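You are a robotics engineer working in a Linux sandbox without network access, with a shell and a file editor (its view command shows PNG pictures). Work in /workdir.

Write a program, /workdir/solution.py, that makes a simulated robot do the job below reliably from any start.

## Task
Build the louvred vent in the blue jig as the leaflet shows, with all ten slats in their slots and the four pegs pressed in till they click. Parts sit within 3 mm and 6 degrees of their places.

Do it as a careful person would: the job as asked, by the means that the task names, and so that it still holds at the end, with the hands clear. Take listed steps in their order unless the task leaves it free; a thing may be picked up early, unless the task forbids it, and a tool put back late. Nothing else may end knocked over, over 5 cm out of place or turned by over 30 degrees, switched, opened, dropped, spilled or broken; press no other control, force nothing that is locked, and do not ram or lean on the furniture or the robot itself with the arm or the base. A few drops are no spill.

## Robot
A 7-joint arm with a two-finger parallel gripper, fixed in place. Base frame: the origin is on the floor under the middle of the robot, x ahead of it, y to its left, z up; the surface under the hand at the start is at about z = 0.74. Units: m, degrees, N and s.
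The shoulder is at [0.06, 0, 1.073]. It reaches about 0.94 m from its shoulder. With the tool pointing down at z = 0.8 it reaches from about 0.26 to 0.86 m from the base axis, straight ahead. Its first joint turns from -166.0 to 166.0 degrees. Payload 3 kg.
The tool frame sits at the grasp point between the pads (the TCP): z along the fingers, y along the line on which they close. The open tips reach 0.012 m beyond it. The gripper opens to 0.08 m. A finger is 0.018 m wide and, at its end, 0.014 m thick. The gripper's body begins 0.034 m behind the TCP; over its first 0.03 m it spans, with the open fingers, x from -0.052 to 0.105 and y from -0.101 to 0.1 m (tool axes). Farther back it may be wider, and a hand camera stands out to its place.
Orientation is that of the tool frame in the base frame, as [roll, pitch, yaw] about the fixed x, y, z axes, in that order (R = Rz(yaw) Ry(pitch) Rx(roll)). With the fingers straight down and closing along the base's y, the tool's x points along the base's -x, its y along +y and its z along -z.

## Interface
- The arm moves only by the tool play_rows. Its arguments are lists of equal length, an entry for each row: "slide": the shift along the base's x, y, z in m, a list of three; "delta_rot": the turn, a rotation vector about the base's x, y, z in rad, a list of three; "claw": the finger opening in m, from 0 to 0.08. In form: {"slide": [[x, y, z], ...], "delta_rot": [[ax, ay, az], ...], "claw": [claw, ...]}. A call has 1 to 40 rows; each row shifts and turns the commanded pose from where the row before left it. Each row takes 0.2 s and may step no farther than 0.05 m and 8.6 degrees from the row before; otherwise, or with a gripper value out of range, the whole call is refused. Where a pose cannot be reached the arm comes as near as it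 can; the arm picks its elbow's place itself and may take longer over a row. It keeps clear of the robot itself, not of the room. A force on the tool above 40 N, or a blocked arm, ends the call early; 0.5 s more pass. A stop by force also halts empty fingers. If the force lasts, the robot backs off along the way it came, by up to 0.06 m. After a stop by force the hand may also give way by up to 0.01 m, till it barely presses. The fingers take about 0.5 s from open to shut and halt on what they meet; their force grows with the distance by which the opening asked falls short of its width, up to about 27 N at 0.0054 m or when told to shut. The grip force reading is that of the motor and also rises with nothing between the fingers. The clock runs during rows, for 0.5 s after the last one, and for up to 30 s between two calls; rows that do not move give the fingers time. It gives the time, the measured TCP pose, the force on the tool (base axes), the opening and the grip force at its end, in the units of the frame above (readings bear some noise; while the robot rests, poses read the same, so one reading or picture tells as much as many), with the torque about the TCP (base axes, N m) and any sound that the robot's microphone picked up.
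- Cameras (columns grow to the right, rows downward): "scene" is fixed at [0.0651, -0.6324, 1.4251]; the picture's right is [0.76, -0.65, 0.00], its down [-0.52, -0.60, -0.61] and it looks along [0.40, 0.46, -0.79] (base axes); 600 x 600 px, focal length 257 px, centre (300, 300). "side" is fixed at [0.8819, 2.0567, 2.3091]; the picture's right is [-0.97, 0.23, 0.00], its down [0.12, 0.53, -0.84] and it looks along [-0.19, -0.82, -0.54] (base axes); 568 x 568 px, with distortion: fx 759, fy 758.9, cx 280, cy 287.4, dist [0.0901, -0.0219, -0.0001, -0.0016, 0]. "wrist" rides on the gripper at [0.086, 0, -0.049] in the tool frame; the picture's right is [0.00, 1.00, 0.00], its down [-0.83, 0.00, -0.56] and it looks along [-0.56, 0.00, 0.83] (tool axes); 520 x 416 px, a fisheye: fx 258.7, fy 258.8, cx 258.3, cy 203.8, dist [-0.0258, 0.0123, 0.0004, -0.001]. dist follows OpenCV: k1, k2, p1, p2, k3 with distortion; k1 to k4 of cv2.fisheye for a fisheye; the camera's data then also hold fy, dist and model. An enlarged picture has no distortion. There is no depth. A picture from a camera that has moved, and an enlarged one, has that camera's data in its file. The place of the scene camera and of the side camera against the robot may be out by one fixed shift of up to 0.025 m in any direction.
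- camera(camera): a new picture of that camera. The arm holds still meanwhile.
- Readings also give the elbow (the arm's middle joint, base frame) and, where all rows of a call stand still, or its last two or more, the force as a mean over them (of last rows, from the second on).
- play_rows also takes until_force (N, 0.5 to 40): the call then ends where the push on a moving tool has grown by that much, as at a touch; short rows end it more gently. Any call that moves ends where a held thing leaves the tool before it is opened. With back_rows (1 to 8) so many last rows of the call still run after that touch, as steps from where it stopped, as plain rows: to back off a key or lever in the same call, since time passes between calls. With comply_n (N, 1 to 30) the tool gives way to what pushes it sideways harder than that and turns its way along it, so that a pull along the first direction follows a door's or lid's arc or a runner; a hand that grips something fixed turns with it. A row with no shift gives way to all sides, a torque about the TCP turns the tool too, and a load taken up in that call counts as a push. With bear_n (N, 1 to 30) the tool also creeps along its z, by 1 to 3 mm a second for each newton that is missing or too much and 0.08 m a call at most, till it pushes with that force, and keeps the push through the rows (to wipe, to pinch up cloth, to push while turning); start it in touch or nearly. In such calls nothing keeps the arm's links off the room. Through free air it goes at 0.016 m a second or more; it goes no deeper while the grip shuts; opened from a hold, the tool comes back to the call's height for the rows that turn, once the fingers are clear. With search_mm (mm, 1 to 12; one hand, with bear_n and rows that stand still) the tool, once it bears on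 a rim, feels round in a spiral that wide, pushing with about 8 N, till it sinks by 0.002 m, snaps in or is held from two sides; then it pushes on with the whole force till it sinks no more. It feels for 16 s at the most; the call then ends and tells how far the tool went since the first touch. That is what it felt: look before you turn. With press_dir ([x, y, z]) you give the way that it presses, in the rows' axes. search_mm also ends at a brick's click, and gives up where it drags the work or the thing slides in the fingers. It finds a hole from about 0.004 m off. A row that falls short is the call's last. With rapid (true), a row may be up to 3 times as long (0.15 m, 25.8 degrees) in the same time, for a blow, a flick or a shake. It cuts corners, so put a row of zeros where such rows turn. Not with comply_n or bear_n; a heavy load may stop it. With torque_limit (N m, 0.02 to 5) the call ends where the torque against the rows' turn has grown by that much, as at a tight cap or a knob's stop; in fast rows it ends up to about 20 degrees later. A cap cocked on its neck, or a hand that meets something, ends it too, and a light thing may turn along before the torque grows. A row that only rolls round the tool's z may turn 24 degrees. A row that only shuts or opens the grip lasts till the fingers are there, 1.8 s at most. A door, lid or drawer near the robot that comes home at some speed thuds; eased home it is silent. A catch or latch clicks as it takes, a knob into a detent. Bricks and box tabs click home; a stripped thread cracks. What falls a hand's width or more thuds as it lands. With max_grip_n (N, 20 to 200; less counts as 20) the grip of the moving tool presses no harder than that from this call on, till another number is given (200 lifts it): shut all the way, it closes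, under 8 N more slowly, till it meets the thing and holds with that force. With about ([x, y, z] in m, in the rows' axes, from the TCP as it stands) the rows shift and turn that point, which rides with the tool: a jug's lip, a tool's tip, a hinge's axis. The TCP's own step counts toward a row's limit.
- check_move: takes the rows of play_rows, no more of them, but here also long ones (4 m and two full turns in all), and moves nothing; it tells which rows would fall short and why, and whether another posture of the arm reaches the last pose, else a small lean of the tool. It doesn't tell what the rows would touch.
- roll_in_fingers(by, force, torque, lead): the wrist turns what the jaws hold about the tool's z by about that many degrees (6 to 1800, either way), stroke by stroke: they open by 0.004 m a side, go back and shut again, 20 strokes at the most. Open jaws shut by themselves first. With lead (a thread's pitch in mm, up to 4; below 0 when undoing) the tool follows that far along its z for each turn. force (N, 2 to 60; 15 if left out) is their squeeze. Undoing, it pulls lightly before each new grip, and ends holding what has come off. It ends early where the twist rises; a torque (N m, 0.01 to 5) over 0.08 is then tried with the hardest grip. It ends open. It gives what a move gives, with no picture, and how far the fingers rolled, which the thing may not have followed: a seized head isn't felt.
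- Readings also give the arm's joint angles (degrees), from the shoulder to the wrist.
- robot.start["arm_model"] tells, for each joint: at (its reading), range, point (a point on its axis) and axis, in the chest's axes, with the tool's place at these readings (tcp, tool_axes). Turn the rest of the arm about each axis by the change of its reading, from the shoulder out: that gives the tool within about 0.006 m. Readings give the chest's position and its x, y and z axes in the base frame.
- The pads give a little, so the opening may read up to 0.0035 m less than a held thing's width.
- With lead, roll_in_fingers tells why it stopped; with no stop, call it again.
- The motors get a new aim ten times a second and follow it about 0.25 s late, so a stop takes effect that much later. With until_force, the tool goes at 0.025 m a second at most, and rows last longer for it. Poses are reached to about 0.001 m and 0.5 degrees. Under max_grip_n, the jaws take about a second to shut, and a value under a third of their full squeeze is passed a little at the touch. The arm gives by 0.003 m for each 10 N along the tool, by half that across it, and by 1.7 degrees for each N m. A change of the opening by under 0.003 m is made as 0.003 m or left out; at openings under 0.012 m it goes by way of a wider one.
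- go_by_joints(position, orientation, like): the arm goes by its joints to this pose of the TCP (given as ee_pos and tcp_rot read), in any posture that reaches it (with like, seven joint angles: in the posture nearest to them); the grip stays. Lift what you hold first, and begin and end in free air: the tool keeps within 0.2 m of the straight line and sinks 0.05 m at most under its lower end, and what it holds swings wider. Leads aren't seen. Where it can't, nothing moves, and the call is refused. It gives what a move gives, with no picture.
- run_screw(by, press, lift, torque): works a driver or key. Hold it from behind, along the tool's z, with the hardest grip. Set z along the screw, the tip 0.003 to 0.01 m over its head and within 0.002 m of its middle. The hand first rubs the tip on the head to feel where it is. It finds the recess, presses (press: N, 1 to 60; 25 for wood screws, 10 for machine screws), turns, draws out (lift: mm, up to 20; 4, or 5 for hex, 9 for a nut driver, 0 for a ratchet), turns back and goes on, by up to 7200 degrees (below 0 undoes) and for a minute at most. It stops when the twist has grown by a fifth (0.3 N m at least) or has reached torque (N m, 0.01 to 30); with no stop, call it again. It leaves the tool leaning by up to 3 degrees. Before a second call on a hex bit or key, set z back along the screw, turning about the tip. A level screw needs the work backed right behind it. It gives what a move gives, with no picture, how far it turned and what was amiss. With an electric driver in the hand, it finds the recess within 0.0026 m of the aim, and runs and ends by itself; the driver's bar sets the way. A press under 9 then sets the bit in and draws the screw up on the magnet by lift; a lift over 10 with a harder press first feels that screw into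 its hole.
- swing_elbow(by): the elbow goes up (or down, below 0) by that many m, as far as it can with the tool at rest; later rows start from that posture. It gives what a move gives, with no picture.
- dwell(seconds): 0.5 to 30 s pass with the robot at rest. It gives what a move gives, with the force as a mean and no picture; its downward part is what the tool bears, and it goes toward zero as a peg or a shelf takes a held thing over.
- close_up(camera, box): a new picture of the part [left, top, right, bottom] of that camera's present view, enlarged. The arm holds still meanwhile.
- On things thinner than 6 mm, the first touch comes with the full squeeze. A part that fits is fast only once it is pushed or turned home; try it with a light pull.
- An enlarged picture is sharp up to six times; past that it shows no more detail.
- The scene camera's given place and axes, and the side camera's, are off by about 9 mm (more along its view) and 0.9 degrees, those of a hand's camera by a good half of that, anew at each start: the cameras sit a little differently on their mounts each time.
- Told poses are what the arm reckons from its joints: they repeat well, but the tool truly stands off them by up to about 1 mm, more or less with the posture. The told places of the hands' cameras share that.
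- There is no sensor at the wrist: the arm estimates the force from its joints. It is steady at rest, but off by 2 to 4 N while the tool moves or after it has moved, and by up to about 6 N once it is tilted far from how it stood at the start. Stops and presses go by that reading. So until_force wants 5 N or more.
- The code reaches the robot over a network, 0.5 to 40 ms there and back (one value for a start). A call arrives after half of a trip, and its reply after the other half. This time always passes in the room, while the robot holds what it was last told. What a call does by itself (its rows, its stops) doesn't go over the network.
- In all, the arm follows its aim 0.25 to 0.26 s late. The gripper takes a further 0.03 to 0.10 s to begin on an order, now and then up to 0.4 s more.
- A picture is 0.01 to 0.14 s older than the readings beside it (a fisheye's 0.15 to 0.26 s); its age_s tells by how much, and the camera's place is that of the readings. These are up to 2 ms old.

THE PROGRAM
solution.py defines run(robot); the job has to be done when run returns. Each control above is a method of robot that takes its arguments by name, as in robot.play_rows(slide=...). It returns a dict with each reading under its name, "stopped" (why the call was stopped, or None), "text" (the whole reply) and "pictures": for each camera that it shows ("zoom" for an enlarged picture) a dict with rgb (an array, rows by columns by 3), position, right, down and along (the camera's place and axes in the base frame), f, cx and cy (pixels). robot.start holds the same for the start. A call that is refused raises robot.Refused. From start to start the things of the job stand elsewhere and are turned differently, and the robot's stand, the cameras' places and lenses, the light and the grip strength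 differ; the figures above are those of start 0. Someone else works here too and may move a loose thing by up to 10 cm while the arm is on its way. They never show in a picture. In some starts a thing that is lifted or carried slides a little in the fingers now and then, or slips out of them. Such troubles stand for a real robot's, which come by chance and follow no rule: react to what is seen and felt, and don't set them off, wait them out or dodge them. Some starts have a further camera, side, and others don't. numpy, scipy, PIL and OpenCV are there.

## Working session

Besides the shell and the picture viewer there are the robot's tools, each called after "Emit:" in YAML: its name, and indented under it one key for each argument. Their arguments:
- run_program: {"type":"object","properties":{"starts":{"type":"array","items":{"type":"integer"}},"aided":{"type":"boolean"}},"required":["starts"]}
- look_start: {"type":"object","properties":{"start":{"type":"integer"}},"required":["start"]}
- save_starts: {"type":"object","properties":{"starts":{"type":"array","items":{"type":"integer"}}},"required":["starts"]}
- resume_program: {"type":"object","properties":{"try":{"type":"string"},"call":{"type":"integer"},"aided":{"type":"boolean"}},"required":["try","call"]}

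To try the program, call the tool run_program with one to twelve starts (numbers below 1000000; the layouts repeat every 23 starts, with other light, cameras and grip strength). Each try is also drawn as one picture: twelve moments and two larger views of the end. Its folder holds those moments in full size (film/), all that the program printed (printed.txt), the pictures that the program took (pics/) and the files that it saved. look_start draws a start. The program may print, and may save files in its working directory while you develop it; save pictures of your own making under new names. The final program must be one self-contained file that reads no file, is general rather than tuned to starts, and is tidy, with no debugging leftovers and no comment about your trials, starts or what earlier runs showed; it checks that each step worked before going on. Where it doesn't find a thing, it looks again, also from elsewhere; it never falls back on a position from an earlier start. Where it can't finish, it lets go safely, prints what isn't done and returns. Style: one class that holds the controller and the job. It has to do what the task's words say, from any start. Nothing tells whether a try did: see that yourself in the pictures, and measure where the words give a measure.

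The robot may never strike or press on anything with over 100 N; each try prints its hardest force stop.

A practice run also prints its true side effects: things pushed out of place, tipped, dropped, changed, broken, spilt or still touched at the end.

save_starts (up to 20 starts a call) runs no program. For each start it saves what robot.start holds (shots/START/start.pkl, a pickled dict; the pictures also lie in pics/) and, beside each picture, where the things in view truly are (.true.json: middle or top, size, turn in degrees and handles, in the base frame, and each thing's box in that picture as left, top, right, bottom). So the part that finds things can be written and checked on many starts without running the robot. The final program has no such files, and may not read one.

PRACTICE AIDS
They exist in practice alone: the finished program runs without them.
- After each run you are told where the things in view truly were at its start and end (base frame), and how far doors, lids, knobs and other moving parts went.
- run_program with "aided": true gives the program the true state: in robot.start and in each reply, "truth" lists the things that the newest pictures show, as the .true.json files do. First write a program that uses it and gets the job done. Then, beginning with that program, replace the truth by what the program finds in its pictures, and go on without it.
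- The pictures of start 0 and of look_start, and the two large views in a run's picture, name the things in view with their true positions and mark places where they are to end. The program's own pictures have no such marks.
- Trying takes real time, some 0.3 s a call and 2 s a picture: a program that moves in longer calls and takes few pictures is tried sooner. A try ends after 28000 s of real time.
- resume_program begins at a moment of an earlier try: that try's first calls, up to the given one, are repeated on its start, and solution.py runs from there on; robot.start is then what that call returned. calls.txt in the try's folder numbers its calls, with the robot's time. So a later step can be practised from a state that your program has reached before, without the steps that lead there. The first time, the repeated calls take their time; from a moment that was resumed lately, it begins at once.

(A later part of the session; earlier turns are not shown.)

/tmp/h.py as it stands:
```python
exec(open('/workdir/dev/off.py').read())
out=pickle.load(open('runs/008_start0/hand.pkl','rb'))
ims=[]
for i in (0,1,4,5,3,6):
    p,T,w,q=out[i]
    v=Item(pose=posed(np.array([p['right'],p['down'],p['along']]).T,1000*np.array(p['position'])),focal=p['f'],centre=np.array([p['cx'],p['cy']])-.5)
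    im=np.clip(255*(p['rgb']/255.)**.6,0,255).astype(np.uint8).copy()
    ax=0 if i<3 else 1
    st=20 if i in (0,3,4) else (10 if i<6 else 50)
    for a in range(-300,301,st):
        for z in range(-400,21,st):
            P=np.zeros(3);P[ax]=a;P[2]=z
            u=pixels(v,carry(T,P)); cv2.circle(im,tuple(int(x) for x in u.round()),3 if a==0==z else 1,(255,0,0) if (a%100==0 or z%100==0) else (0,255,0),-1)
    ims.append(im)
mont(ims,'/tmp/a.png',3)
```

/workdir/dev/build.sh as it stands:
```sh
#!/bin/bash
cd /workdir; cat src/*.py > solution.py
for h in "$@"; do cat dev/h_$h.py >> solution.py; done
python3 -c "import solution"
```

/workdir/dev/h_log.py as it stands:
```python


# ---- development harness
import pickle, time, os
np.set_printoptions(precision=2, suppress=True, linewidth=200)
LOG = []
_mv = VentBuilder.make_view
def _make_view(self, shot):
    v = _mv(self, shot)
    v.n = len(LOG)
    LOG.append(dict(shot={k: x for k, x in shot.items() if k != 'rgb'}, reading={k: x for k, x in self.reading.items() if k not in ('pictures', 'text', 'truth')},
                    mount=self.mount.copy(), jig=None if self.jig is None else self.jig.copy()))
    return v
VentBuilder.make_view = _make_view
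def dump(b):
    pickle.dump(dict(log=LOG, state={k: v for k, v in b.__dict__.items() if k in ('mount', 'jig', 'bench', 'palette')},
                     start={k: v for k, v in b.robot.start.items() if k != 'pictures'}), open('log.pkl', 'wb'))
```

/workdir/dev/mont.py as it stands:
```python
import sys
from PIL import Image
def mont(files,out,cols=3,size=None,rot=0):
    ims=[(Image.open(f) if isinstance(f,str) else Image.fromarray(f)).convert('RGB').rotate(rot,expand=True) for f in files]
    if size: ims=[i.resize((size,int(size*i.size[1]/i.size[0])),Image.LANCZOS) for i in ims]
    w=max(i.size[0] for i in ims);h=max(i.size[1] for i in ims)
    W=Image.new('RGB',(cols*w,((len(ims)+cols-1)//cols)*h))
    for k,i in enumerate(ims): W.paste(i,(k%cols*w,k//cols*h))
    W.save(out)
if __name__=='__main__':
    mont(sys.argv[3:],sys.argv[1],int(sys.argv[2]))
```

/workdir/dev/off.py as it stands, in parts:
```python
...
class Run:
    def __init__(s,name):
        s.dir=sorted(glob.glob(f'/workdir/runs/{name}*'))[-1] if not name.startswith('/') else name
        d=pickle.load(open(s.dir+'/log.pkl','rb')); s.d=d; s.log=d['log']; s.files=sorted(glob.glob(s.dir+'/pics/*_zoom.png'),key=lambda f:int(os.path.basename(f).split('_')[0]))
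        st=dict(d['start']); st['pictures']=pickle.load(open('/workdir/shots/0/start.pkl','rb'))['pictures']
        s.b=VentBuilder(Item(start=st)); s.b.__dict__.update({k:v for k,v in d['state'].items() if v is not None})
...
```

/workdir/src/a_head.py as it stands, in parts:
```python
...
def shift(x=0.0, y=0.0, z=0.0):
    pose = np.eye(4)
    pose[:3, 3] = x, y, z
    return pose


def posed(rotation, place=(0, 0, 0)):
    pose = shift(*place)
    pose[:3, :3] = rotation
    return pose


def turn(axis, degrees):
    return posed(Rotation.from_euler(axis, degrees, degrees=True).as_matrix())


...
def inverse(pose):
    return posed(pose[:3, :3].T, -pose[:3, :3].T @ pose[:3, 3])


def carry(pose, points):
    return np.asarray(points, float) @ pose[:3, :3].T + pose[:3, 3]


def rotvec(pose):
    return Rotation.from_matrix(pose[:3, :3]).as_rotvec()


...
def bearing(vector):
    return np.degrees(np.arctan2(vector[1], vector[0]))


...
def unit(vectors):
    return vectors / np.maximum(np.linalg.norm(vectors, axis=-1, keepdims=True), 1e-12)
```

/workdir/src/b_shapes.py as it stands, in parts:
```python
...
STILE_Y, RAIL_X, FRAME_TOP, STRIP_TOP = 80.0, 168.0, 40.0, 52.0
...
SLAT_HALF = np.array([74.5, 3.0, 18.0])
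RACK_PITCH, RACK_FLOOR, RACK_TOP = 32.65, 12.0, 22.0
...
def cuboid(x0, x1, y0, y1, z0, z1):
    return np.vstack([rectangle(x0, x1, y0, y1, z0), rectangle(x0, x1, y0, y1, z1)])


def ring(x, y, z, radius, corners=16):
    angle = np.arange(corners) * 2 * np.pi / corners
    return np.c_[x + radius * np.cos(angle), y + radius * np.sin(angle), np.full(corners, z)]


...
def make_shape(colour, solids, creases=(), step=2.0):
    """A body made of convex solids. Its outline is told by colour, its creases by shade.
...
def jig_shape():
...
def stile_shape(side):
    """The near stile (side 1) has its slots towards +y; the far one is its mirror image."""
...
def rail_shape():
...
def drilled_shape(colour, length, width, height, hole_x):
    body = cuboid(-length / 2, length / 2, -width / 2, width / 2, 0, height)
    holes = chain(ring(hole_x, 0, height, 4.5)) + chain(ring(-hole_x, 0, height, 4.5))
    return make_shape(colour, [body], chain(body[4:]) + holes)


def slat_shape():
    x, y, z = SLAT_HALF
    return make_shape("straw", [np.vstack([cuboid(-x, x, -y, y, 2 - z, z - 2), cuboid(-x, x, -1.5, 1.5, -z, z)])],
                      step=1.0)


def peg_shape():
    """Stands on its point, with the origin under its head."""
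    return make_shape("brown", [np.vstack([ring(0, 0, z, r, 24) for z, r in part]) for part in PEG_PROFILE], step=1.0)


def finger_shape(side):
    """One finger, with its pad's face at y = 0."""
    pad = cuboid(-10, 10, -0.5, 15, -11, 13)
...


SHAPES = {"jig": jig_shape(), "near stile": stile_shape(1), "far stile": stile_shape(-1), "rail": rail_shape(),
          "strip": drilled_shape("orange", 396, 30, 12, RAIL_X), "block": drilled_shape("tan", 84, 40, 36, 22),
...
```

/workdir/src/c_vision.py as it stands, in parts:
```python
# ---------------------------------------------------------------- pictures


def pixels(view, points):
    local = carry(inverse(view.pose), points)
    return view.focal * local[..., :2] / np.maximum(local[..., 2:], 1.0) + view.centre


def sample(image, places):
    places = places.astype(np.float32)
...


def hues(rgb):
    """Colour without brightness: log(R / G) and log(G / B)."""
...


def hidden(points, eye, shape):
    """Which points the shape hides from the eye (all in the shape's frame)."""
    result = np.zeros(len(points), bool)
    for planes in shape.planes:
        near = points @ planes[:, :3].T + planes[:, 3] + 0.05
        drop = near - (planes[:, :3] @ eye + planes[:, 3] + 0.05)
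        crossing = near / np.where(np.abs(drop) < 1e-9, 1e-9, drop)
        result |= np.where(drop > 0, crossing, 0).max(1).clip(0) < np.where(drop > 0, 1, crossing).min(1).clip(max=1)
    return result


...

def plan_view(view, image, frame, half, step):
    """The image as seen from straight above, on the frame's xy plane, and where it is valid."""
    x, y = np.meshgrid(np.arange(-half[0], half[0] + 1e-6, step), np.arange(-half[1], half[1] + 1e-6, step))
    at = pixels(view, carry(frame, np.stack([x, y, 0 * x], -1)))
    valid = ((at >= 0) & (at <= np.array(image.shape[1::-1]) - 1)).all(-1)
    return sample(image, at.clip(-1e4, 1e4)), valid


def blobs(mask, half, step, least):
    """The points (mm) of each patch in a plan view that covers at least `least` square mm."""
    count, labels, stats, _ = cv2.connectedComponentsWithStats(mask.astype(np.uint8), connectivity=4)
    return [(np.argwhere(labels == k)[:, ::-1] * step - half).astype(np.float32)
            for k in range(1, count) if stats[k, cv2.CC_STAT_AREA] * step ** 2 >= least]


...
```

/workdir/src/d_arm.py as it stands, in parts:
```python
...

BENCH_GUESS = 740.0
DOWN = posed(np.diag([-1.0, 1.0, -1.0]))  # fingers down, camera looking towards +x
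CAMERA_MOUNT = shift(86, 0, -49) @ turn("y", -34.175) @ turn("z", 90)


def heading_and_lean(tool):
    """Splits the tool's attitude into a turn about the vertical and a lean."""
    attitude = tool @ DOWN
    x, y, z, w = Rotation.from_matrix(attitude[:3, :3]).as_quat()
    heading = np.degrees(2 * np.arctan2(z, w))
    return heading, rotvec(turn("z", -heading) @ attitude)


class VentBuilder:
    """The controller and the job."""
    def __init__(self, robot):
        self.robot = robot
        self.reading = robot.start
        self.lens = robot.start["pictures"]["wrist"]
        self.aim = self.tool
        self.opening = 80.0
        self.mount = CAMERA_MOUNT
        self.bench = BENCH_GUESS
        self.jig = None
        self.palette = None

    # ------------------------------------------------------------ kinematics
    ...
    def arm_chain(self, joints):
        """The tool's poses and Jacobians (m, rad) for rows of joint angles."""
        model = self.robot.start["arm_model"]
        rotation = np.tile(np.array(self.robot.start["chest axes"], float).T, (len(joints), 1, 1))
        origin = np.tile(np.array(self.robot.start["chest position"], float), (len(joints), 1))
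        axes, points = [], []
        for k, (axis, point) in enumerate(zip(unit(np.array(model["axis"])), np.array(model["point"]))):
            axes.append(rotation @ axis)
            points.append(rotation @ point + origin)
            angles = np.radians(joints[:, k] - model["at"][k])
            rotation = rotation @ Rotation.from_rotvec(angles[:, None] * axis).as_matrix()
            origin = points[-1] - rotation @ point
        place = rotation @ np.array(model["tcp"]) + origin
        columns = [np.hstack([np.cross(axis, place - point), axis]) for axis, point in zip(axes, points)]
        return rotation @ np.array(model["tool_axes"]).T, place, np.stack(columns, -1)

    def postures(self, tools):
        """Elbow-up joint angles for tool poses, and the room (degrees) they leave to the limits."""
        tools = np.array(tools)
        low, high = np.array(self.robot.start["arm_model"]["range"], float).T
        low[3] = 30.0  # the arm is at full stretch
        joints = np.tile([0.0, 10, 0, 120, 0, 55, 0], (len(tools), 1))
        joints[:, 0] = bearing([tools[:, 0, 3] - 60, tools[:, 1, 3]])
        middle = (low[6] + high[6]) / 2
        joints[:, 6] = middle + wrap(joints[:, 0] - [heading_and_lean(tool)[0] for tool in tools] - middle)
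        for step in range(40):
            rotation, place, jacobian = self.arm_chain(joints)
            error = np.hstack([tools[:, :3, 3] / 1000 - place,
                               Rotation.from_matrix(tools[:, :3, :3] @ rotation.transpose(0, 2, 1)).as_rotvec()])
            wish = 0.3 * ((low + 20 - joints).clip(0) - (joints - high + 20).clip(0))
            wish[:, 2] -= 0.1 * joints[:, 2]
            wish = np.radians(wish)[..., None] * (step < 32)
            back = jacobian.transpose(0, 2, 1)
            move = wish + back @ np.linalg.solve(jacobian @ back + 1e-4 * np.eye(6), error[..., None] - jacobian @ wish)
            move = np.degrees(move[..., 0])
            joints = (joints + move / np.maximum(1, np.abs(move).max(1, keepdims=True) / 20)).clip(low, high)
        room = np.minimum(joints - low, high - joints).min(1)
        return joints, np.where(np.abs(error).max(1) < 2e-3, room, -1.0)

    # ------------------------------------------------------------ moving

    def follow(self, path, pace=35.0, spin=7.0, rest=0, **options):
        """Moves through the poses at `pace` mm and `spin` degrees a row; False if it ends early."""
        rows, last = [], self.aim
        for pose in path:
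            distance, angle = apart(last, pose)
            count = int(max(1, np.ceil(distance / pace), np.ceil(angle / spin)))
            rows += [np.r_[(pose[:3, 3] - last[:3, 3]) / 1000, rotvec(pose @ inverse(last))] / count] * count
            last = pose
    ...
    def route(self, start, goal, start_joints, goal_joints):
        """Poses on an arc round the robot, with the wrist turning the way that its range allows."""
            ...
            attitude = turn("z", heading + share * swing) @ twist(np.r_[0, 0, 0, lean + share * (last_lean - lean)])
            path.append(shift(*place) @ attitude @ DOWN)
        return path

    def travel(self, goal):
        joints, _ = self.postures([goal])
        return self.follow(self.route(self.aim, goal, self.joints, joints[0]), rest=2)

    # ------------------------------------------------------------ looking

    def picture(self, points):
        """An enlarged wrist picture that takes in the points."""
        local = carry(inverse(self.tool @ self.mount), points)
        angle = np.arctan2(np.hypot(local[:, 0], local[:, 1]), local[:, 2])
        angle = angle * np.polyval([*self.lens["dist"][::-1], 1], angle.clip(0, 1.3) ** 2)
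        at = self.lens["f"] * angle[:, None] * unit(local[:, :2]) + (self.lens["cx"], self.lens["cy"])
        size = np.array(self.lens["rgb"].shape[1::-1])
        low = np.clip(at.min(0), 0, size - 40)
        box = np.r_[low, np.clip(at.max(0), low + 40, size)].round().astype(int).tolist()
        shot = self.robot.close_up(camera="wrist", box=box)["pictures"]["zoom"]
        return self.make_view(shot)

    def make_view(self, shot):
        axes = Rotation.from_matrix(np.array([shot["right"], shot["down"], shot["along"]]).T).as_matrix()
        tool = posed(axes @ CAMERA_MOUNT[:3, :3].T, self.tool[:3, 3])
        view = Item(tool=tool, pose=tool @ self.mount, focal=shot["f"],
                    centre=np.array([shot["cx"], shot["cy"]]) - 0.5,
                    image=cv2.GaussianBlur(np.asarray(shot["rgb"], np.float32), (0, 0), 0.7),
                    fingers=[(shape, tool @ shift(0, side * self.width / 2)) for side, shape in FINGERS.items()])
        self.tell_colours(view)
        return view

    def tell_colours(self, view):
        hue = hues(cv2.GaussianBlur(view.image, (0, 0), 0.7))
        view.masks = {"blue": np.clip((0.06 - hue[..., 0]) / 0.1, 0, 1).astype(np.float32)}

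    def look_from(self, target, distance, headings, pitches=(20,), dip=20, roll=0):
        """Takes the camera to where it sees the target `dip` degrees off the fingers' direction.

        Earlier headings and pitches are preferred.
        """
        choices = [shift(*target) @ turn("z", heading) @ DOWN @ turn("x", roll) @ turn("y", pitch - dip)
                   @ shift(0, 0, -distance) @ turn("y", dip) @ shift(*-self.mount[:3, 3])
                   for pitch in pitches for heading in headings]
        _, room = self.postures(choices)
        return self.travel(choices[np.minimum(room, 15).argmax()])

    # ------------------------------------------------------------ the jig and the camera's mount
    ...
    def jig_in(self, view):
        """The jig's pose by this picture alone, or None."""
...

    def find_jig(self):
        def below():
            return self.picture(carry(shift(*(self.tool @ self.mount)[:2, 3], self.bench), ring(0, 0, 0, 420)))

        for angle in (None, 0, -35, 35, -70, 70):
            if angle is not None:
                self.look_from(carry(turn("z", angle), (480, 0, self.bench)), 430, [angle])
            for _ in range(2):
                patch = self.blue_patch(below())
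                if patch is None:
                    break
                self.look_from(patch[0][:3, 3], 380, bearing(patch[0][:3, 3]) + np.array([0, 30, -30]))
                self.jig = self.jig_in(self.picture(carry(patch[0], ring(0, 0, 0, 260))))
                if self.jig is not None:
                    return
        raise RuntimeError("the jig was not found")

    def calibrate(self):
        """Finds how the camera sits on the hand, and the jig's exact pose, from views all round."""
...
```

```bash
cd /workdir; python3 - <<'E'
import re
a=open('src/a_head.py').read()
a=a.rstrip('\n')+'''


def box(pose, low, high):
    """A box as one array: three columns of axes, its middle and its half sizes."""
    low, high = np.array(low, float), np.array(high, float)
    return np.c_[pose[:3, :3], carry(pose, (low + high) / 2), np.abs(high - low) / 2]


def carry_boxes(poses, boxes):
    """Every box at every pose."""
    poses, moved = np.array(poses), np.repeat(np.array(boxes)[None], len(poses), 0)
    moved[..., :4] = poses[:, None, :3, :3] @ moved[..., :4]
    moved[..., 3] += poses[:, None, :3, 3]
    return moved


def gaps(boxes, others, enough=40.0):
    """How far each box keeps from all the others at least; below zero where they overlap."""
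    result = np.full(boxes.shape[:-2], enough)
    for other in others:
        axes = other[:, :3].T @ boxes[..., :3]
        middle = (boxes[..., 3] - other[:, 3]) @ other[:, :3]
        near = (np.abs(middle) - other[:, 4] - (np.abs(axes) @ boxes[..., 4:])[..., 0]).max(-1) < result
        own = axes[near].transpose(0, 2, 1)
        fixed = np.broadcast_to(np.eye(3), own.shape)
        lines = np.hstack([own, fixed, unit(np.cross(own[:, None], fixed[:, :, None]).reshape(-1, 9, 3) + 1e-9)])
        spread = np.abs(lines) @ other[:, 4:] + np.abs(lines @ axes[near]) @ boxes[near][..., 4:]
        result[near] = np.minimum(result[near], (np.abs(lines @ middle[near][..., None]) - spread).max((1, 2)))
    return result


'''
open('src/a_head.py','w').write(a)

c=open('src/c_vision.py').read()
i=c.index('def plan_view')
c=c[:i]+'''def silhouette(view, bodies, grow=0):
    """The pixels that the bodies, given as (shape, pose), cover."""
    mask = np.zeros(view.image.shape[:2], np.uint8)
    for shape, pose in bodies:
        for corners in shape.solids:
            if carry(inverse(view.pose) @ pose, corners)[:, 2].max() > 10:
                at = pixels(view, carry(pose, corners)).clip(-2e4, 2e4).round().astype(np.int32)
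                cv2.fillConvexPoly(mask, cv2.convexHull(at), 1)
    return cv2.dilate(mask, np.ones((2 * grow + 1, 2 * grow + 1))) > 0


def plan_view(view, image, frame, half, step):
    """The image as seen from straight above, on the frame's xy plane, and where it is valid."""
    x, y = np.meshgrid(np.arange(-half[0], half[0] + 1e-6, step), np.arange(-half[1], half[1] + 1e-6, step))
    at = pixels(view, carry(frame, np.stack([x, y, 0 * x], -1)))
    valid = ((at >= 8) & (at <= np.array(image.shape[1::-1]) - 9)).all(-1)
    return sample(image, at.clip(-1e4, 1e4)), valid


def colour_plan(views, colour, frame, heights, half, step, covers=()):
    """Where the views agree that the colour is, at each of the heights over the frame."""
    total, count = 0, 0
    for view in views:
        free = ~silhouette(view, [*view.fingers, *covers], 2)
        layers = np.dstack([view.masks[colour] * free, free]).astype(np.float32)
        plans = [plan_view(view, layers, frame @ shift(z=z), half, step) for z in heights]
        total += np.array([plan[..., 0] * valid for plan, valid in plans])
        count += np.array([plan[..., 1] * valid for plan, valid in plans])
    return ((total / np.maximum(count, 1)).min(0) ** 2).astype(np.float32)


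def likely_places(plan, shape, rest, half, step, count):
    """The poses on the plan at which the shape, lying as `rest` says, matches it best."""
    outlines = [carry(rest, corners) for corners in shape.solids]
    reach = np.linalg.norm(np.vstack(outlines)[:, :2], axis=1).max()
    size, rim = int(reach / step) + 6, np.ones((7, 7))
    best, angles, stencils = np.zeros(plan.shape, np.float32), np.zeros(plan.shape), {}
    for angle in np.arange(0, 180, 450 / reach):
        stencil = stencils[angle] = np.zeros((2 * size + 1, 2 * size + 1), np.float32)
        for corners in outlines:
            at = (carry(turn("z", angle), corners)[:, :2] / step + size).round().astype(np.int32)
            cv2.fillConvexPoly(stencil, cv2.convexHull(at), 1)
        border = cv2.dilate(stencil, rim) - stencil
        score = cv2.filter2D(plan, -1, stencil / stencil.sum() - 0.7 * border / border.sum())
        angles[score > best] = angle
        best = np.maximum(best, score)
    found = []
    y, x = np.indices(plan.shape) * step - np.array(half)[::-1, None, None]
    corners = np.vstack(outlines)[:, :2]
    while len(found) < count and best.max() > 0.2:
        peak = np.unravel_index(best.argmax(), best.shape)
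        pose = shift(x[peak], y[peak]) @ turn("z", angles[peak])
        found.append((pose @ rest, best[peak]))
        local = carry(inverse(pose), np.dstack([x, y, 0 * x]))[..., :2]
        best[(np.abs(local) < 0.6 * np.ptp(corners, axis=0) + 12).all(-1)] = 0
    return found


'''+c[c.index('def blobs'):]
c=c.replace('''def hidden(''','''def guess_bench_hue(hue):
    """The bench's hue under this light: the one that is as common as the jig's beside it."""
    edges = np.arange(-0.6, 0.8, 0.01)
    counts = cv2.GaussianBlur(np.histogram2d(*hue.reshape(-1, 2).T, edges)[0], (0, 0), 2)
    counts *= 1 + np.roll(counts, (-100 * JIG_HUE).round().astype(int), (0, 1))
    return edges[list(np.unravel_index(counts.argmax(), counts.shape))] + 0.005


def colour_masks(hue):
    """How well each pixel's hue, taken from the bench's, suits each kind of thing."""
    def ramp(values, none, full):
        return ((values - none) / (full - none)).clip(0, 1).astype(np.float32)

    red, warm = hue[..., 0], hue[..., 1]
    green = warm - red
    return {"blue": ramp(red, -0.25, -0.35),
            "white": ramp(red, -0.11, -0.16) * ramp(red, -0.32, -0.27),
            "orange": ramp(red, 0.03, 0.09) * ramp(green, 0.26, 0.16),
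            "brown": ramp(red, 0.04, 0.1) * ramp(green, 0.04, -0.02),
            "straw": ramp(green, 0.1, 0.2) * ramp(warm, -0.1, 0.05),
            "tan": ramp(green, 0.06, 0.13) * ramp(warm, -0.08, 0.0)}


def hidden(''',1)
c=c.replace('''- pictures

''','''- pictures

JIG_HUE = np.array([-0.41, -0.28])  # taken from the bench's

''',1)
open('src/c_vision.py','w').write(c)

b=open('src/b_shapes.py').read()
i=b.index('SHAPES = {')
b=b[:i]+'''def hand_boxes(opening):
    """The hand, its camera and the wrist, in the tool's frame."""
    parts = [((-21, -93, -45), (21, 93, -34)), ((-21, -101, -100), (21, 101, -41)), ((-32, -70, -100), (32, 70, -62)),
             ((-52, -16, -84), (0, 16, -42)), ((66, -16, -85), (106, 16, -40)), ((0, -9, -100), (106, 9, -62)),
             ((-60, -85, -150), (60, 85, -100)), ((-50, -50, -265), (50, 50, -150))]
    for side in (1, -1):
        parts += [((-x, side * opening / 2, top), (x, side * (opening / 2 + thickness), tip))
                  for x, thickness, top, tip in ((9, 14, -6, 12), (10, 20, -14, -6), (11, 27, -34, -14))]
    return [box(np.eye(4), *part) for part in parts]


def bounds(kind, pose):
    return box(pose, SHAPES[kind].low, SHAPES[kind].high)


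SHAPES = {"jig": jig_shape(), "near stile": stile_shape(1), "far stile": stile_shape(-1), "rail": rail_shape(),
          "strip": drilled_shape("orange", 396, 30, 12, RAIL_X), "block": drilled_shape("tan", 84, 40, 36, 22),
          "rack": make_shape(None, [cuboid(-56, 56, -86, 86, 0, RACK_TOP)]), "slat": slat_shape(), "peg": peg_shape()}
FINGERS = {side: finger_shape(side) for side in (1, -1)}
RESTS = {"slat": shift(z=RACK_FLOOR + SLAT_HALF[2]), "peg": shift(14, 0, 7.95) @ turn("y", 84)}

'''
open('src/b_shapes.py','w').write(b)

d=open('src/d_arm.py').read()
i=d.index('    def travel(')
j=d.index('    # ------------------------------------------------------------ looking')
look=d[j:]
d=d[:i]
d=d.replace("        self.palette = None\n","        self.bench_hue = None\n        self.things = []  # the loose things and the parts that are built in\n        self.fixtures = []  # boxes\n        self.held = None\n")
d=d.replace('''"""The tool's poses and Jacobians (m, rad) for rows of joint angles."""''','''"""The tool's poses, the Jacobians and the joints' places (m, rad) for rows of joint angles."""''')
d=d.replace("place, np.stack(columns, -1)","place, np.stack(columns, -1), np.stack(points, 1)")
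d=d.replace("rotation, place, jacobian = self","rotation, place, jacobian, _ = self")
d=d.replace('''    # ------------------------------------------------------------ moving
''','''    def obstacles(self, skip=()):
        bench = box(shift(z=self.bench), (-2000, -2000, -400), (2000, 2000, 0))
        return [bench, *self.fixtures, *(bounds(thing.kind, thing.pose) for thing in self.things
                                         if not any(thing is other for other in (self.held, *skip)))]

    def assess(self, tools, opening=None, skip=(), loaded=True):
        """For each tool pose: the joints, their room, and the gap that arm, hand and load keep to things."""
        joints, room = self.postures(tools)
        parts = hand_boxes(self.width if opening is None else opening)
        if self.held and loaded:
            parts.append(bounds(self.held.kind, self.held.grip))
        links = []
        for points in 1000 * self.arm_chain(joints)[3]:
            along = unit(points[3] - points[4])
            across = unit(np.cross(along, points[6] - points[4]))
            wrist = posed(np.c_[along, across, np.cross(along, across)], points[4])
            links.append([box(wrist, (-50, -75, -55), (300, 75, 55))])
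        gap = gaps(np.hstack([carry_boxes(tools, parts), links]), self.obstacles(skip)).min(1)
        return joints, room, gap

    # ------------------------------------------------------------ moving
''')
d+='''    def travel(self, goal):
        """Goes to the pose by the lowest way that is in reach and clear of everything."""
        (_, joints), _, end_gaps = self.assess([self.aim, goal])
        best = -np.inf, None
        for height, radius in ((0, 900), (130, 900), (190, 700), (260, 560), (400, 560), (190, 400)):
            ends = [self.aim.copy(), goal.copy()]
            for end in ends:
                end[2, 3] = max(end[2, 3], self.bench + min(height, 130))
            tops = [end.copy() for end in ends]
            for top in tops:
                out = top[:2, 3] - SHOULDER
                top[:2, 3] = SHOULDER + unit(out) * np.clip(np.linalg.norm(out), 330 * (radius < 900), radius)
                top[2, 3] = max(top[2, 3], self.bench + height)
            path = [*line(self.aim, ends[0]), *line(ends[0], tops[0]), *self.route(*tops, self.joints, joints),
                    *line(tops[1], ends[1]), *line(ends[1], goal)]
            _, room, gap = self.assess(path)
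            places = np.array(path)[:, :3, 3]
            wanted = np.min([end_gap - 2 + 0.2 * np.linalg.norm(places - end[:3, 3], axis=1)
                             for end, end_gap in zip((self.aim, goal), end_gaps)], 0).clip(max=25)
            worth = min(0, (gap - wanted).min()) - 10 * (room.min() < 0)
            if worth > best[0]:
                best = worth, path
            if worth == 0:
                break
        return best[0] > -22 and self.follow(best[1], rest=2)

'''
open('src/d_arm.py','w').write(d.replace("BENCH_GUESS = 740.0\n","BENCH_GUESS = 740.0\nSHOULDER = np.array([60.0, 0.0])\n").replace('''def heading_and_lean''','''def line(start, end, step=25.0):
    """Poses on the straight way between two of the same attitude."""
    way = end[:3, 3] - start[:3, 3]
    count = int(np.ceil(np.linalg.norm(way) / step - 1e-3))
    return [shift(*way * (k + 1) / count) @ start for k in range(count)]


def heading_and_lean'''))
i=look.index('    def tell_colours'); j=look.index('    def look_from')
look=look[:i]+look[j:]
look=look.replace('''        self.tell_colours(view)
''','''        view.hue = hues(cv2.GaussianBlur(view.image, (0, 0), 0.8))
        view.masks = colour_masks(view.hue - (guess_bench_hue(view.hue) if self.bench_hue is None else self.bench_hue))
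''')
look=look.replace('''        _, room = self.postures(choices)
        return self.travel(choices[np.minimum(room, 15).argmax()])
''','''        _, room, gap = self.assess(choices)
        order = np.argsort(-np.minimum(np.minimum(room, gap - 10), 12), kind="stable")
        return any(self.travel(choices[k]) for k in order[:3] if room[k] >= 0 and gap[k] > 8)
''')
look=look.replace('''                self.jig = self.jig_in(self.picture(carry(patch[0], ring(0, 0, 0, 260))))
                if self.jig is not None:
''','''                view = self.picture(carry(patch[0], ring(0, 0, 0, 260)))
                self.jig = self.jig_in(view)
                if self.jig is not None:
                    hue, valid = plan_view(view, view.hue, self.jig, (190, 90), 4.0)
                    self.bench_hue = np.median(hue[valid], 0) - JIG_HUE
''')
look+='''
    # ------------------------------------------------------------ finding the things

    def survey_views(self, rows=(-60, 190)):
        """Pictures of the whole bench from straight above."""
        views = []
        for k, y in enumerate(rows):
            for x in (480, 240, 0, -240, -480)[::(-1) ** k]:
                target = carry(self.jig, (x, y, 0))
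                out = target[:2] - SHOULDER
                self.look_from(target, 400, bearing(out) + np.array([0, 30, -30]), (10, 0, 20, 30, 40), 20)
                views.append(self.picture(carry(self.jig, ring(x, y, 0, 240))))
        return views
'''
open('src/e_look.py','w').write(look)
E
sed -i "s/'palette'/'bench_hue', 'things', 'fixtures'/" dev/h_log.py
cat > dev/h_survey.py <<'E'
def run(robot):
    b = VentBuilder(robot)
    try:
        t=time.time()
        b.find_jig()
        b.calibrate()
        m=inverse(CAMERA_MOUNT)@b.mount
        print('jig',b.jig[:3,3],round(bearing(b.jig[:3,0]),2),'mount',m[:3,3],np.degrees(rotvec(m)),len(LOG),round(time.time()-t))
        b.survey_views()
    finally:
        dump(b)
E
grep -n "pitch - dip" -B6 -A6 src/e_look.py; dev/build.sh log survey
```

```text
25-
26-    def look_from(self, target, distance, headings, pitches=(20,), dip=20, roll=0):
27-        """Takes the camera to where it sees the target `dip` degrees off the fingers' direction.
28-
29-        Earlier headings and pitches are preferred.
30-        """
31:        choices = [shift(*target) @ turn("z", heading) @ DOWN @ turn("x", roll) @ turn("y", pitch - dip)
32-                   @ shift(0, 0, -distance) @ turn("y", dip) @ shift(*-self.mount[:3, 3])
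33-                   for pitch in pitches for heading in headings]
34-        _, room, gap = self.assess(choices)
35-        order = np.argsort(-np.minimum(np.minimum(room, gap - 10), 12), kind="stable")
36-        return any(self.travel(choices[k]) for k in order[:3] if room[k] >= 0 and gap[k] > 8)
37-
```

```bash
cd /workdir; sed -i 's/(10, 0, 20, 30, 40), 20)/(15, 5, 30, -5, -15, -25), 20)/' src/e_look.py; dev/build.sh log survey
```

```text
(no output)
```

Emit:
run_program:
  starts: [1,3,5,7,11,12]
  aided: true

```text
start 1: the program ran to its end; ended at 74 s after 47 calls; force stops 0; side effects: none; picture: runs/009_start1/film.png
truly, at the start (base frame, m): near louvre stile middle [0.277, 0.577, 0.76], turned -135.0 degrees; dovetailed rail middle [0.282, 0.837, 0.76], turned 42.0 degrees; cover strip middle [0.345, 0.259, 0.746], turned -44.0 degrees; louvre slat middle [0.021, 0.558, 0.77], turned -94.0 degrees; louvre slat middle [0.042, 0.583, 0.77], turned -94.0 degrees; louvre slat middle [0.064, 0.608, 0.77], turned -93.0 degrees; louvre slat middle [0.085, 0.633, 0.77], turned -94.0 degrees; louvre slat middle [0.107, 0.658, 0.77], turned -94.0 degrees; far louvre stile middle [0.797, 0.362, 0.76], turned -42.0 degrees; dovetailed rail middle [0.812, 0.124, 0.76], turned 44.0 degrees; cover strip middle [0.634, 0.437, 0.746], turned 134.0 degrees; louvre slat middle [0.624, -0.026, 0.77], turned -135.0 degrees; louvre slat middle [0.646, -0.001, 0.77], turned -135.0 degrees; louvre slat middle [0.667, 0.024, 0.77], turned -135.0 degrees; louvre slat middle [0.689, 0.049, 0.77], turned -135.0 degrees; louvre slat middle [0.711, 0.074, 0.77], turned -135.0 degrees
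truly, at the end (base frame, m): near louvre stile middle [0.277, 0.577, 0.76], turned -135.0 degrees; dovetailed rail middle [0.282, 0.837, 0.76], turned 42.0 degrees; cover strip middle [0.345, 0.259, 0.746], turned -44.0 degrees; louvre slat middle [0.021, 0.558, 0.77], turned -94.0 degrees; louvre slat middle [0.042, 0.583, 0.77], turned -94.0 degrees; louvre slat middle [0.064, 0.608, 0.77], turned -93.0 degrees; louvre slat middle [0.085, 0.633, 0.77], turned -94.0 degrees; louvre slat middle [0.107, 0.658, 0.77], turned -94.0 degrees; far louvre stile middle [0.797, 0.362, 0.76], turned -42.0 degrees; dovetailed rail middle [0.812, 0.124, 0.76], turned 44.0 degrees; cover strip middle [0.634, 0.437, 0.746], turned 134.0 degrees; louvre slat middle [0.624, -0.026, 0.77], turned -135.0 degrees; louvre slat middle [0.646, -0.001, 0.77], turned -135.0 degrees; louvre slat middle [0.667, 0.024, 0.77], turned -135.0 degrees; louvre slat middle [0.689, 0.049, 0.77], turned -135.0 degrees; louvre slat middle [0.711, 0.074, 0.77], turned -135.0 degrees
jig [463.64 377.84 749.19] -45.09 mount [-1.59  4.09 12.53] [-0.19 -0.01  0.12] 14 29

start 3: the program ran to its end; ended at 72 s after 47 calls; force stops 0; side effects: none; picture: runs/009_start3/film.png
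truly, at the start (base frame, m): near louvre stile middle [0.332, 0.466, 0.76], turned 45.0 degrees; dovetailed rail middle [0.232, 0.614, 0.76], turned 49.0 degrees; cover strip middle [0.373, 0.168, 0.746], turned -38.0 degrees; louvre slat middle [0.094, 0.467, 0.77], turned -137.0 degrees; louvre slat middle [0.118, 0.489, 0.77], turned -137.0 degrees; louvre slat middle [0.142, 0.512, 0.77], turned -135.0 degrees; louvre slat middle [0.166, 0.535, 0.77], turned -138.0 degrees; louvre slat middle [0.19, 0.557, 0.77], turned -137.0 degrees; far louvre stile middle [0.834, 0.286, 0.76], turned -46.0 degrees; dovetailed rail middle [0.854, -0.007, 0.76], turned 49.0 degrees; cover strip middle [0.611, 0.385, 0.746], turned -44.0 degrees; louvre slat middle [0.666, -0.103, 0.77], turned -135.0 degrees; louvre slat middle [0.694, -0.084, 0.77], turned -135.0 degrees; louvre slat middle [0.721, -0.065, 0.77], turned -135.0 degrees; louvre slat middle [0.748, -0.047, 0.77], turned -135.0 degrees; louvre slat middle [0.775, -0.028, 0.77], turned -135.0 degrees
truly, at the end (base frame, m): near louvre stile middle [0.332, 0.466, 0.76], turned 45.0 degrees; dovetailed rail middle [0.232, 0.614, 0.76], turned 49.0 degrees; cover strip middle [0.373, 0.168, 0.746], turned -38.0 degrees; louvre slat middle [0.094, 0.467, 0.77], turned -137.0 degrees; louvre slat middle [0.118, 0.489, 0.77], turned -137.0 degrees; louvre slat middle [0.142, 0.512, 0.77], turned -135.0 degrees; louvre slat middle [0.166, 0.535, 0.77], turned -138.0 degrees; louvre slat middle [0.19, 0.557, 0.77], turned -137.0 degrees; far louvre stile middle [0.834, 0.286, 0.76], turned -46.0 degrees; dovetailed rail middle [0.854, -0.007, 0.76], turned 49.0 degrees; cover strip middle [0.611, 0.385, 0.746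], turned -44.0 degrees; louvre slat middle [0.666, -0.103, 0.77], turned -135.0 degrees; louvre slat middle [0.694, -0.084, 0.77], turned -135.0 degrees; louvre slat middle [0.721, -0.065, 0.77], turned -135.0 degrees; louvre slat middle [0.748, -0.047, 0.77], turned -135.0 degrees; louvre slat middle [0.775, -0.028, 0.77], turned -135.0 degrees
jig [499.21 271.64 748.66] -45.05 mount [-0.12 -3.78  8.53] [ 0.5  -0.24 -0.17] 14 30

start 5: the program ran to its end; ended at 76 s after 47 calls; force stops 0; side effects: none; picture: runs/009_start5/film.png
truly, at the start (base frame, m): near louvre stile middle [0.487, 0.129, 0.76], turned -180.0 degrees; dovetailed rail middle [0.545, 0.255, 0.76], turned 0.0 degrees; cover strip middle [0.336, -0.139, 0.746], turned -91.0 degrees; louvre slat middle [0.33, 0.253, 0.77], turned 180.0 degrees; louvre slat middle [0.36, 0.267, 0.77], turned 180.0 degrees; louvre slat middle [0.39, 0.28, 0.77], turned 180.0 degrees; louvre slat middle [0.42, 0.293, 0.77], turned 180.0 degrees; louvre slat middle [0.451, 0.306, 0.77], turned 180.0 degrees; far louvre stile middle [0.52, -0.432, 0.76], turned 0.0 degrees; dovetailed rail middle [0.534, -0.582, 0.76], turned -3.0 degrees; cover strip middle [0.677, -0.111, 0.746], turned -85.0 degrees; louvre slat middle [0.33, -0.541, 0.77], turned 179.0 degrees; louvre slat middle [0.363, -0.54, 0.77], turned 179.0 degrees; louvre slat middle [0.396, -0.54, 0.77], turned 179.0 degrees; louvre slat middle [0.429, -0.54, 0.77], turned 179.0 degrees; louvre slat middle [0.462, -0.539, 0.77], turned 179.0 degrees
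truly, at the end (base frame, m): near louvre stile middle [0.487, 0.129, 0.76], turned -180.0 degrees; dovetailed rail middle [0.545, 0.255, 0.76], turned 0.0 degrees; cover strip middle [0.336, -0.139, 0.746], turned -91.0 degrees; louvre slat middle [0.33, 0.253, 0.77], turned 180.0 degrees; louvre slat middle [0.36, 0.267, 0.77], turned 180.0 degrees; louvre slat middle [0.39, 0.28, 0.77], turned 180.0 degrees; louvre slat middle [0.42, 0.293, 0.77], turned 180.0 degrees; louvre slat middle [0.451, 0.306, 0.77], turned 180.0 degrees; far louvre stile middle [0.52, -0.432, 0.76], turned 0.0 degrees; dovetailed rail middle [0.534, -0.582, 0.76], turned -3.0 degrees; cover strip middle [0.677, -0.111, 0.746], turned -85.0 degrees; louvre slat middle [0.33, -0.541, 0.77], turned 179.0 degrees; louvre slat middle [0.363, -0.54, 0.77], turned 179.0 degrees; louvre slat middle [0.396, -0.54, 0.77], turned 179.0 degrees; louvre slat middle [0.429, -0.54, 0.77], turned 179.0 degrees; louvre slat middle [0.462, -0.539, 0.77], turned 179.0 degrees
jig [ 495.01 -159.96  748.76] -90.0 mount [-2.2   3.97 -2.31] [-0.17 -0.06 -0.47] 14 31

start 7: the program ran to its end; ended at 75 s after 47 calls; force stops 0; side effects: none; picture: runs/009_start7/film.png
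truly, at the start (base frame, m): near louvre stile middle [0.47, 0.162, 0.76], turned 180.0 degrees; dovetailed rail middle [0.657, 0.338, 0.76], turned -179.0 degrees; cover strip middle [0.287, -0.135, 0.746], turned -94.0 degrees; louvre slat middle [0.345, 0.354, 0.77], turned 90.0 degrees; louvre slat middle [0.374, 0.338, 0.77], turned 90.0 degrees; louvre slat middle [0.403, 0.321, 0.77], turned 90.0 degrees; louvre slat middle [0.431, 0.305, 0.77], turned 90.0 degrees; louvre slat middle [0.46, 0.289, 0.77], turned 90.0 degrees; far louvre stile middle [0.47, -0.382, 0.76], turned 0.0 degrees; dovetailed rail middle [0.553, -0.572, 0.76], turned -100.0 degrees; cover strip middle [0.657, -0.086, 0.746], turned -94.0 degrees; louvre slat middle [0.277, -0.497, 0.77], turned 0.0 degrees; louvre slat middle [0.309, -0.504, 0.77], turned 0.0 degrees; louvre slat middle [0.341, -0.51, 0.77], turned 0.0 degrees; louvre slat middle [0.374, -0.517, 0.77], turned 0.0 degrees; louvre slat middle [0.406, -0.523, 0.77], turned 0.0 degrees
truly, at the end (base frame, m): near louvre stile middle [0.47, 0.162, 0.76], turned 180.0 degrees; dovetailed rail middle [0.657, 0.338, 0.76], turned -179.0 degrees; cover strip middle [0.287, -0.135, 0.746], turned -94.0 degrees; louvre slat middle [0.345, 0.354, 0.77], turned 90.0 degrees; louvre slat middle [0.374, 0.338, 0.77], turned 90.0 degrees; louvre slat middle [0.403, 0.321, 0.77], turned 90.0 degrees; louvre slat middle [0.431, 0.305, 0.77], turned 90.0 degrees; louvre slat middle [0.46, 0.289, 0.77], turned 90.0 degrees; far louvre stile middle [0.47, -0.382, 0.76], turned 0.0 degrees; dovetailed rail middle [0.553, -0.572, 0.76], turned -100.0 degrees; cover strip middle [0.657, -0.086, 0.746], turned -94.0 degrees; louvre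 slat middle [0.277, -0.497, 0.77], turned 0.0 degrees; louvre slat middle [0.309, -0.504, 0.77], turned 0.0 degrees; louvre slat middle [0.341, -0.51, 0.77], turned 0.0 degrees; louvre slat middle [0.374, -0.517, 0.77], turned 0.0 degrees; louvre slat middle [0.406, -0.523, 0.77], turned 0.0 degrees
jig [ 444.88 -110.05  748.57] -90.01 mount [1.28 3.07 3.88] [ 0.22 -0.1   0.06] 14 30

start 11: the program ran to its end; ended at 74 s after 47 calls; force stops 0; side effects: none; picture: runs/009_start11/film.png
truly, at the start (base frame, m): near louvre stile middle [0.285, 0.489, 0.76], turned -136.0 degrees; dovetailed rail middle [0.164, 0.642, 0.76], turned 50.0 degrees; cover strip middle [0.341, 0.201, 0.746], turned -46.0 degrees; louvre slat middle [0.04, 0.473, 0.77], turned -98.0 degrees; louvre slat middle [0.06, 0.499, 0.77], turned -98.0 degrees; louvre slat middle [0.079, 0.526, 0.77], turned -96.0 degrees; louvre slat middle [0.099, 0.552, 0.77], turned -98.0 degrees; louvre slat middle [0.118, 0.579, 0.77], turned -98.0 degrees; far louvre stile middle [0.665, 0.109, 0.76], turned 46.0 degrees; dovetailed rail middle [0.791, 0.017, 0.76], turned 54.0 degrees; cover strip middle [0.59, 0.458, 0.746], turned -60.0 degrees; louvre slat middle [0.613, -0.104, 0.77], turned -132.0 degrees; louvre slat middle [0.638, -0.083, 0.77], turned -132.0 degrees; louvre slat middle [0.664, -0.062, 0.77], turned -132.0 degrees; louvre slat middle [0.689, -0.041, 0.77], turned -132.0 degrees; louvre slat middle [0.715, -0.02, 0.77], turned -132.0 degrees
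truly, at the end (base frame, m): near louvre stile middle [0.285, 0.489, 0.76], turned -136.0 degrees; dovetailed rail middle [0.164, 0.642, 0.76], turned 50.0 degrees; cover strip middle [0.341, 0.201, 0.746], turned -46.0 degrees; louvre slat middle [0.04, 0.473, 0.77], turned -98.0 degrees; louvre slat middle [0.06, 0.499, 0.77], turned -98.0 degrees; louvre slat middle [0.079, 0.526, 0.77], turned -96.0 degrees; louvre slat middle [0.099, 0.552, 0.77], turned -98.0 degrees; louvre slat middle [0.118, 0.579, 0.77], turned -98.0 degrees; far louvre stile middle [0.665, 0.109, 0.76], turned 46.0 degrees; dovetailed rail middle [0.791, 0.017, 0.76], turned 54.0 degrees; cover strip middle [0.59, 0.458, 0.746], turned -60.0 degrees; louvre slat middle [0.613, -0.104, 0.77], turned -132.0 degrees; louvre slat middle [0.638, -0.083, 0.77], turned -132.0 degrees; louvre slat middle [0.664, -0.062, 0.77], turned -132.0 degrees; louvre slat middle [0.689, -0.041, 0.77], turned -132.0 degrees; louvre slat middle [0.715, -0.02, 0.77], turned -132.0 degrees
jig [462.78 308.03 748.64] -44.96 mount [-3.73 -1.69  3.08] [0.04 0.04 0.06] 14 30

start 12: the program ran to its end; ended at 75 s after 47 calls; force stops 0; side effects: none; picture: runs/009_start12/film.png
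truly, at the start (base frame, m): near louvre stile middle [0.517, 0.216, 0.76], turned 177.0 degrees; dovetailed rail middle [0.539, 0.399, 0.76], turned -7.0 degrees; cover strip middle [0.316, -0.07, 0.746], turned -87.0 degrees; louvre slat middle [0.325, 0.41, 0.77], turned -180.0 degrees; louvre slat middle [0.355, 0.398, 0.77], turned -180.0 degrees; louvre slat middle [0.386, 0.385, 0.77], turned -180.0 degrees; louvre slat middle [0.417, 0.373, 0.77], turned -180.0 degrees; louvre slat middle [0.447, 0.361, 0.77], turned -180.0 degrees; far louvre stile middle [0.505, -0.317, 0.76], turned 0.0 degrees; dovetailed rail middle [0.538, -0.461, 0.76], turned 12.0 degrees; cover strip middle [0.639, -0.083, 0.746], turned -87.0 degrees; louvre slat middle [0.319, -0.5, 0.77], turned -180.0 degrees; louvre slat middle [0.352, -0.498, 0.77], turned -180.0 degrees; louvre slat middle [0.385, -0.496, 0.77], turned -180.0 degrees; louvre slat middle [0.418, -0.495, 0.77], turned -180.0 degrees; louvre slat middle [0.451, -0.493, 0.77], turned -180.0 degrees
truly, at the end (base frame, m): near louvre stile middle [0.517, 0.216, 0.76], turned 177.0 degrees; dovetailed rail middle [0.539, 0.399, 0.76], turned -7.0 degrees; cover strip middle [0.316, -0.07, 0.746], turned -87.0 degrees; louvre slat middle [0.325, 0.41, 0.77], turned -180.0 degrees; louvre slat middle [0.355, 0.398, 0.77], turned -180.0 degrees; louvre slat middle [0.386, 0.385, 0.77], turned -180.0 degrees; louvre slat middle [0.417, 0.373, 0.77], turned -180.0 degrees; louvre slat middle [0.447, 0.361, 0.77], turned -180.0 degrees; far louvre stile middle [0.505, -0.317, 0.76], turned 0.0 degrees; dovetailed rail middle [0.538, -0.461, 0.76], turned 12.0 degrees; cover strip middle [0.639, -0.083, 0.746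], turned -87.0 degrees; louvre slat middle [0.319, -0.5, 0.77], turned -180.0 degrees; louvre slat middle [0.352, -0.498, 0.77], turned -180.0 degrees; louvre slat middle [0.385, -0.496, 0.77], turned -180.0 degrees; louvre slat middle [0.418, -0.495, 0.77], turned -180.0 degrees; louvre slat middle [0.451, -0.493, 0.77], turned -180.0 degrees
jig [495.16 -59.85 749.46] -90.04 mount [-1.17  1.85  3.67] [-0.07 -0.29 -0.62] 14 29
```

```bash
cd /workdir; cat > /tmp/p.py <<'E'
exec(open('/workdir/dev/off.py').read())
ims=[]
for s in (1,3,7):
    r=Run(f'009_start{s}'); b=r.b
    views=[r.view(i) for i in range(len(r.log)-10,len(r.log))]
    fr=b.jig@shift(0,60,-8.8); half=(660,330); t=time.time()
    P=lambda c,h:colour_plan(views,c,fr,h,half,2.0)
    a=np.dstack([P('orange',(2,10)),P('straw',(46,30))+.6*P('orange',(2,38)),P('white',(0,))+P('tan',(2,34))]); print(time.time()-t)
    c=np.dstack([P('brown',(6,))]*3)
    ims+=[(x[::-1]*255).clip(0,255).astype(np.uint8) for x in (a,c)]
mont(ims,'/tmp/a.png',2)
E
python3 /tmp/p.py
```

```text
1.358147144317627
1.1115264892578125
1.1201257705688477
```

View /tmp/a.png

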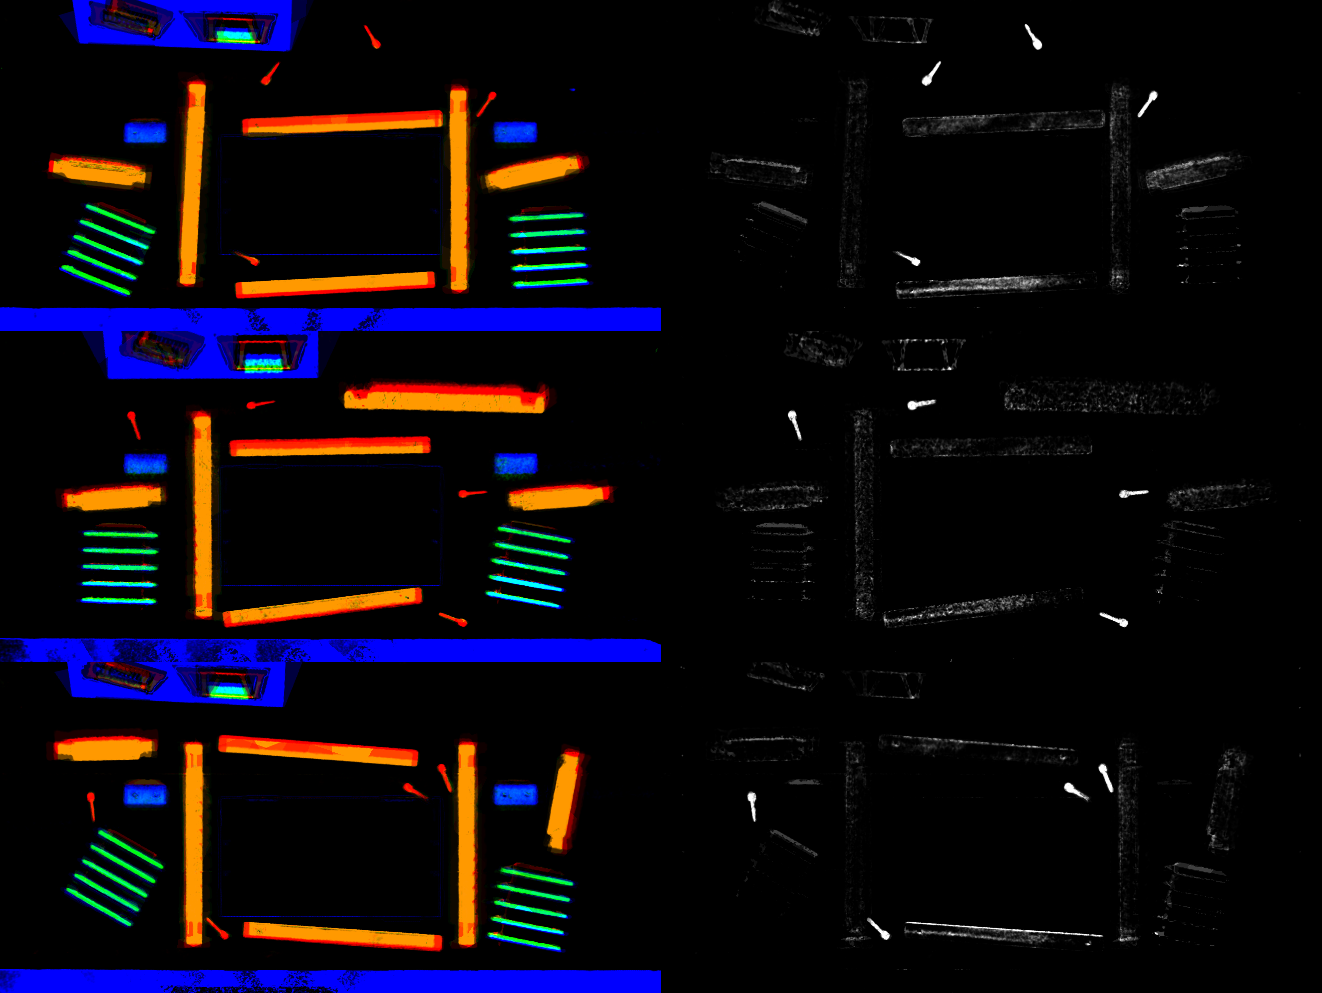

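```bash
cd /workdir; sed -i "s|sorted(glob.glob(f'/workdir/runs/{name}\*'))\[-1\] if not name.startswith('/') else name|'/workdir/runs/'+name|" dev/off.py
cat > /tmp/p.py <<'E'
exec(open('/workdir/dev/off.py').read())
ims=[]
for s in (12,3,7):
    r=Run(f'009_start{s}'); b=r.b
    views=[r.view(i) for i in range(len(r.log)-10,len(r.log))]
    fr=b.jig@shift(0,260,-8.8); half=np.array((660,130))
    plan=colour_plan(views,'white',fr,(0,),half,2.0)
    pts=max(blobs(plan>.5,half,2.0,3000),key=len)
    hull=cv2.approxPolyDP(cv2.convexHull(pts),5,True)[:,0]
    e=np.roll(hull,-1,0)-hull; k=e[:,0].argmax()
    foot=fr@shift(*(hull[k]+e[k]/2))@turn('z',bearing(e[k])); print(hull[k],e[k])
    for lean in range(0,36,4):
        P=[plan_view(v,v.masks['white'],foot@turn('x',90-lean)@shift(0,70),(200,60),2.) for v in views]
        A=np.array([p for p,_ in P]);W=np.array([w for _,w in P]); m=(A*W).sum(0)/W.sum(0).clip(1)
        print(lean,round(float((((A-m)**2)*W).sum()/W.sum()),4),end='; ')
    print()
    st=pickle.load(open(f'shots/{s}/start.pkl','rb'))['pictures']['scene']
    v=Item(pose=posed(np.array([st['right'],st['down'],st['along']]).T,1000*np.array(st['position'])),focal=st['f'],centre=np.array([st['cx'],st['cy']]))
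    ims.append(plan_view(v,st['rgb'],foot@turn('x',90-20)@shift(0,150),(300,200),1.)[0][::-1])
mont(ims,'/tmp/a.png',3)
E
python3 /tmp/p.py
```

```text
[-494.   44.] [400. -16.]
0 0.0689; 4 0.056; 8 0.0398; 12 0.0263; 16 0.0176; 20 0.012; 24 0.0058; 28 0.0064; 32 0.0132; 
[-442.   36.] [416.   2.]
0 0.0461; 4 0.0338; 8 0.0236; 12 0.0172; 16 0.0129; 20 0.0086; 24 0.0052; 28 0.0074; 32 0.0148; 
[-516.   62.] [420. -20.]
0 0.0649; 4 0.0509; 8 0.0367; 12 0.0255; 16 0.0179; 20 0.0132; 24 0.0082; 28 0.0084; 32 0.0144; 
```

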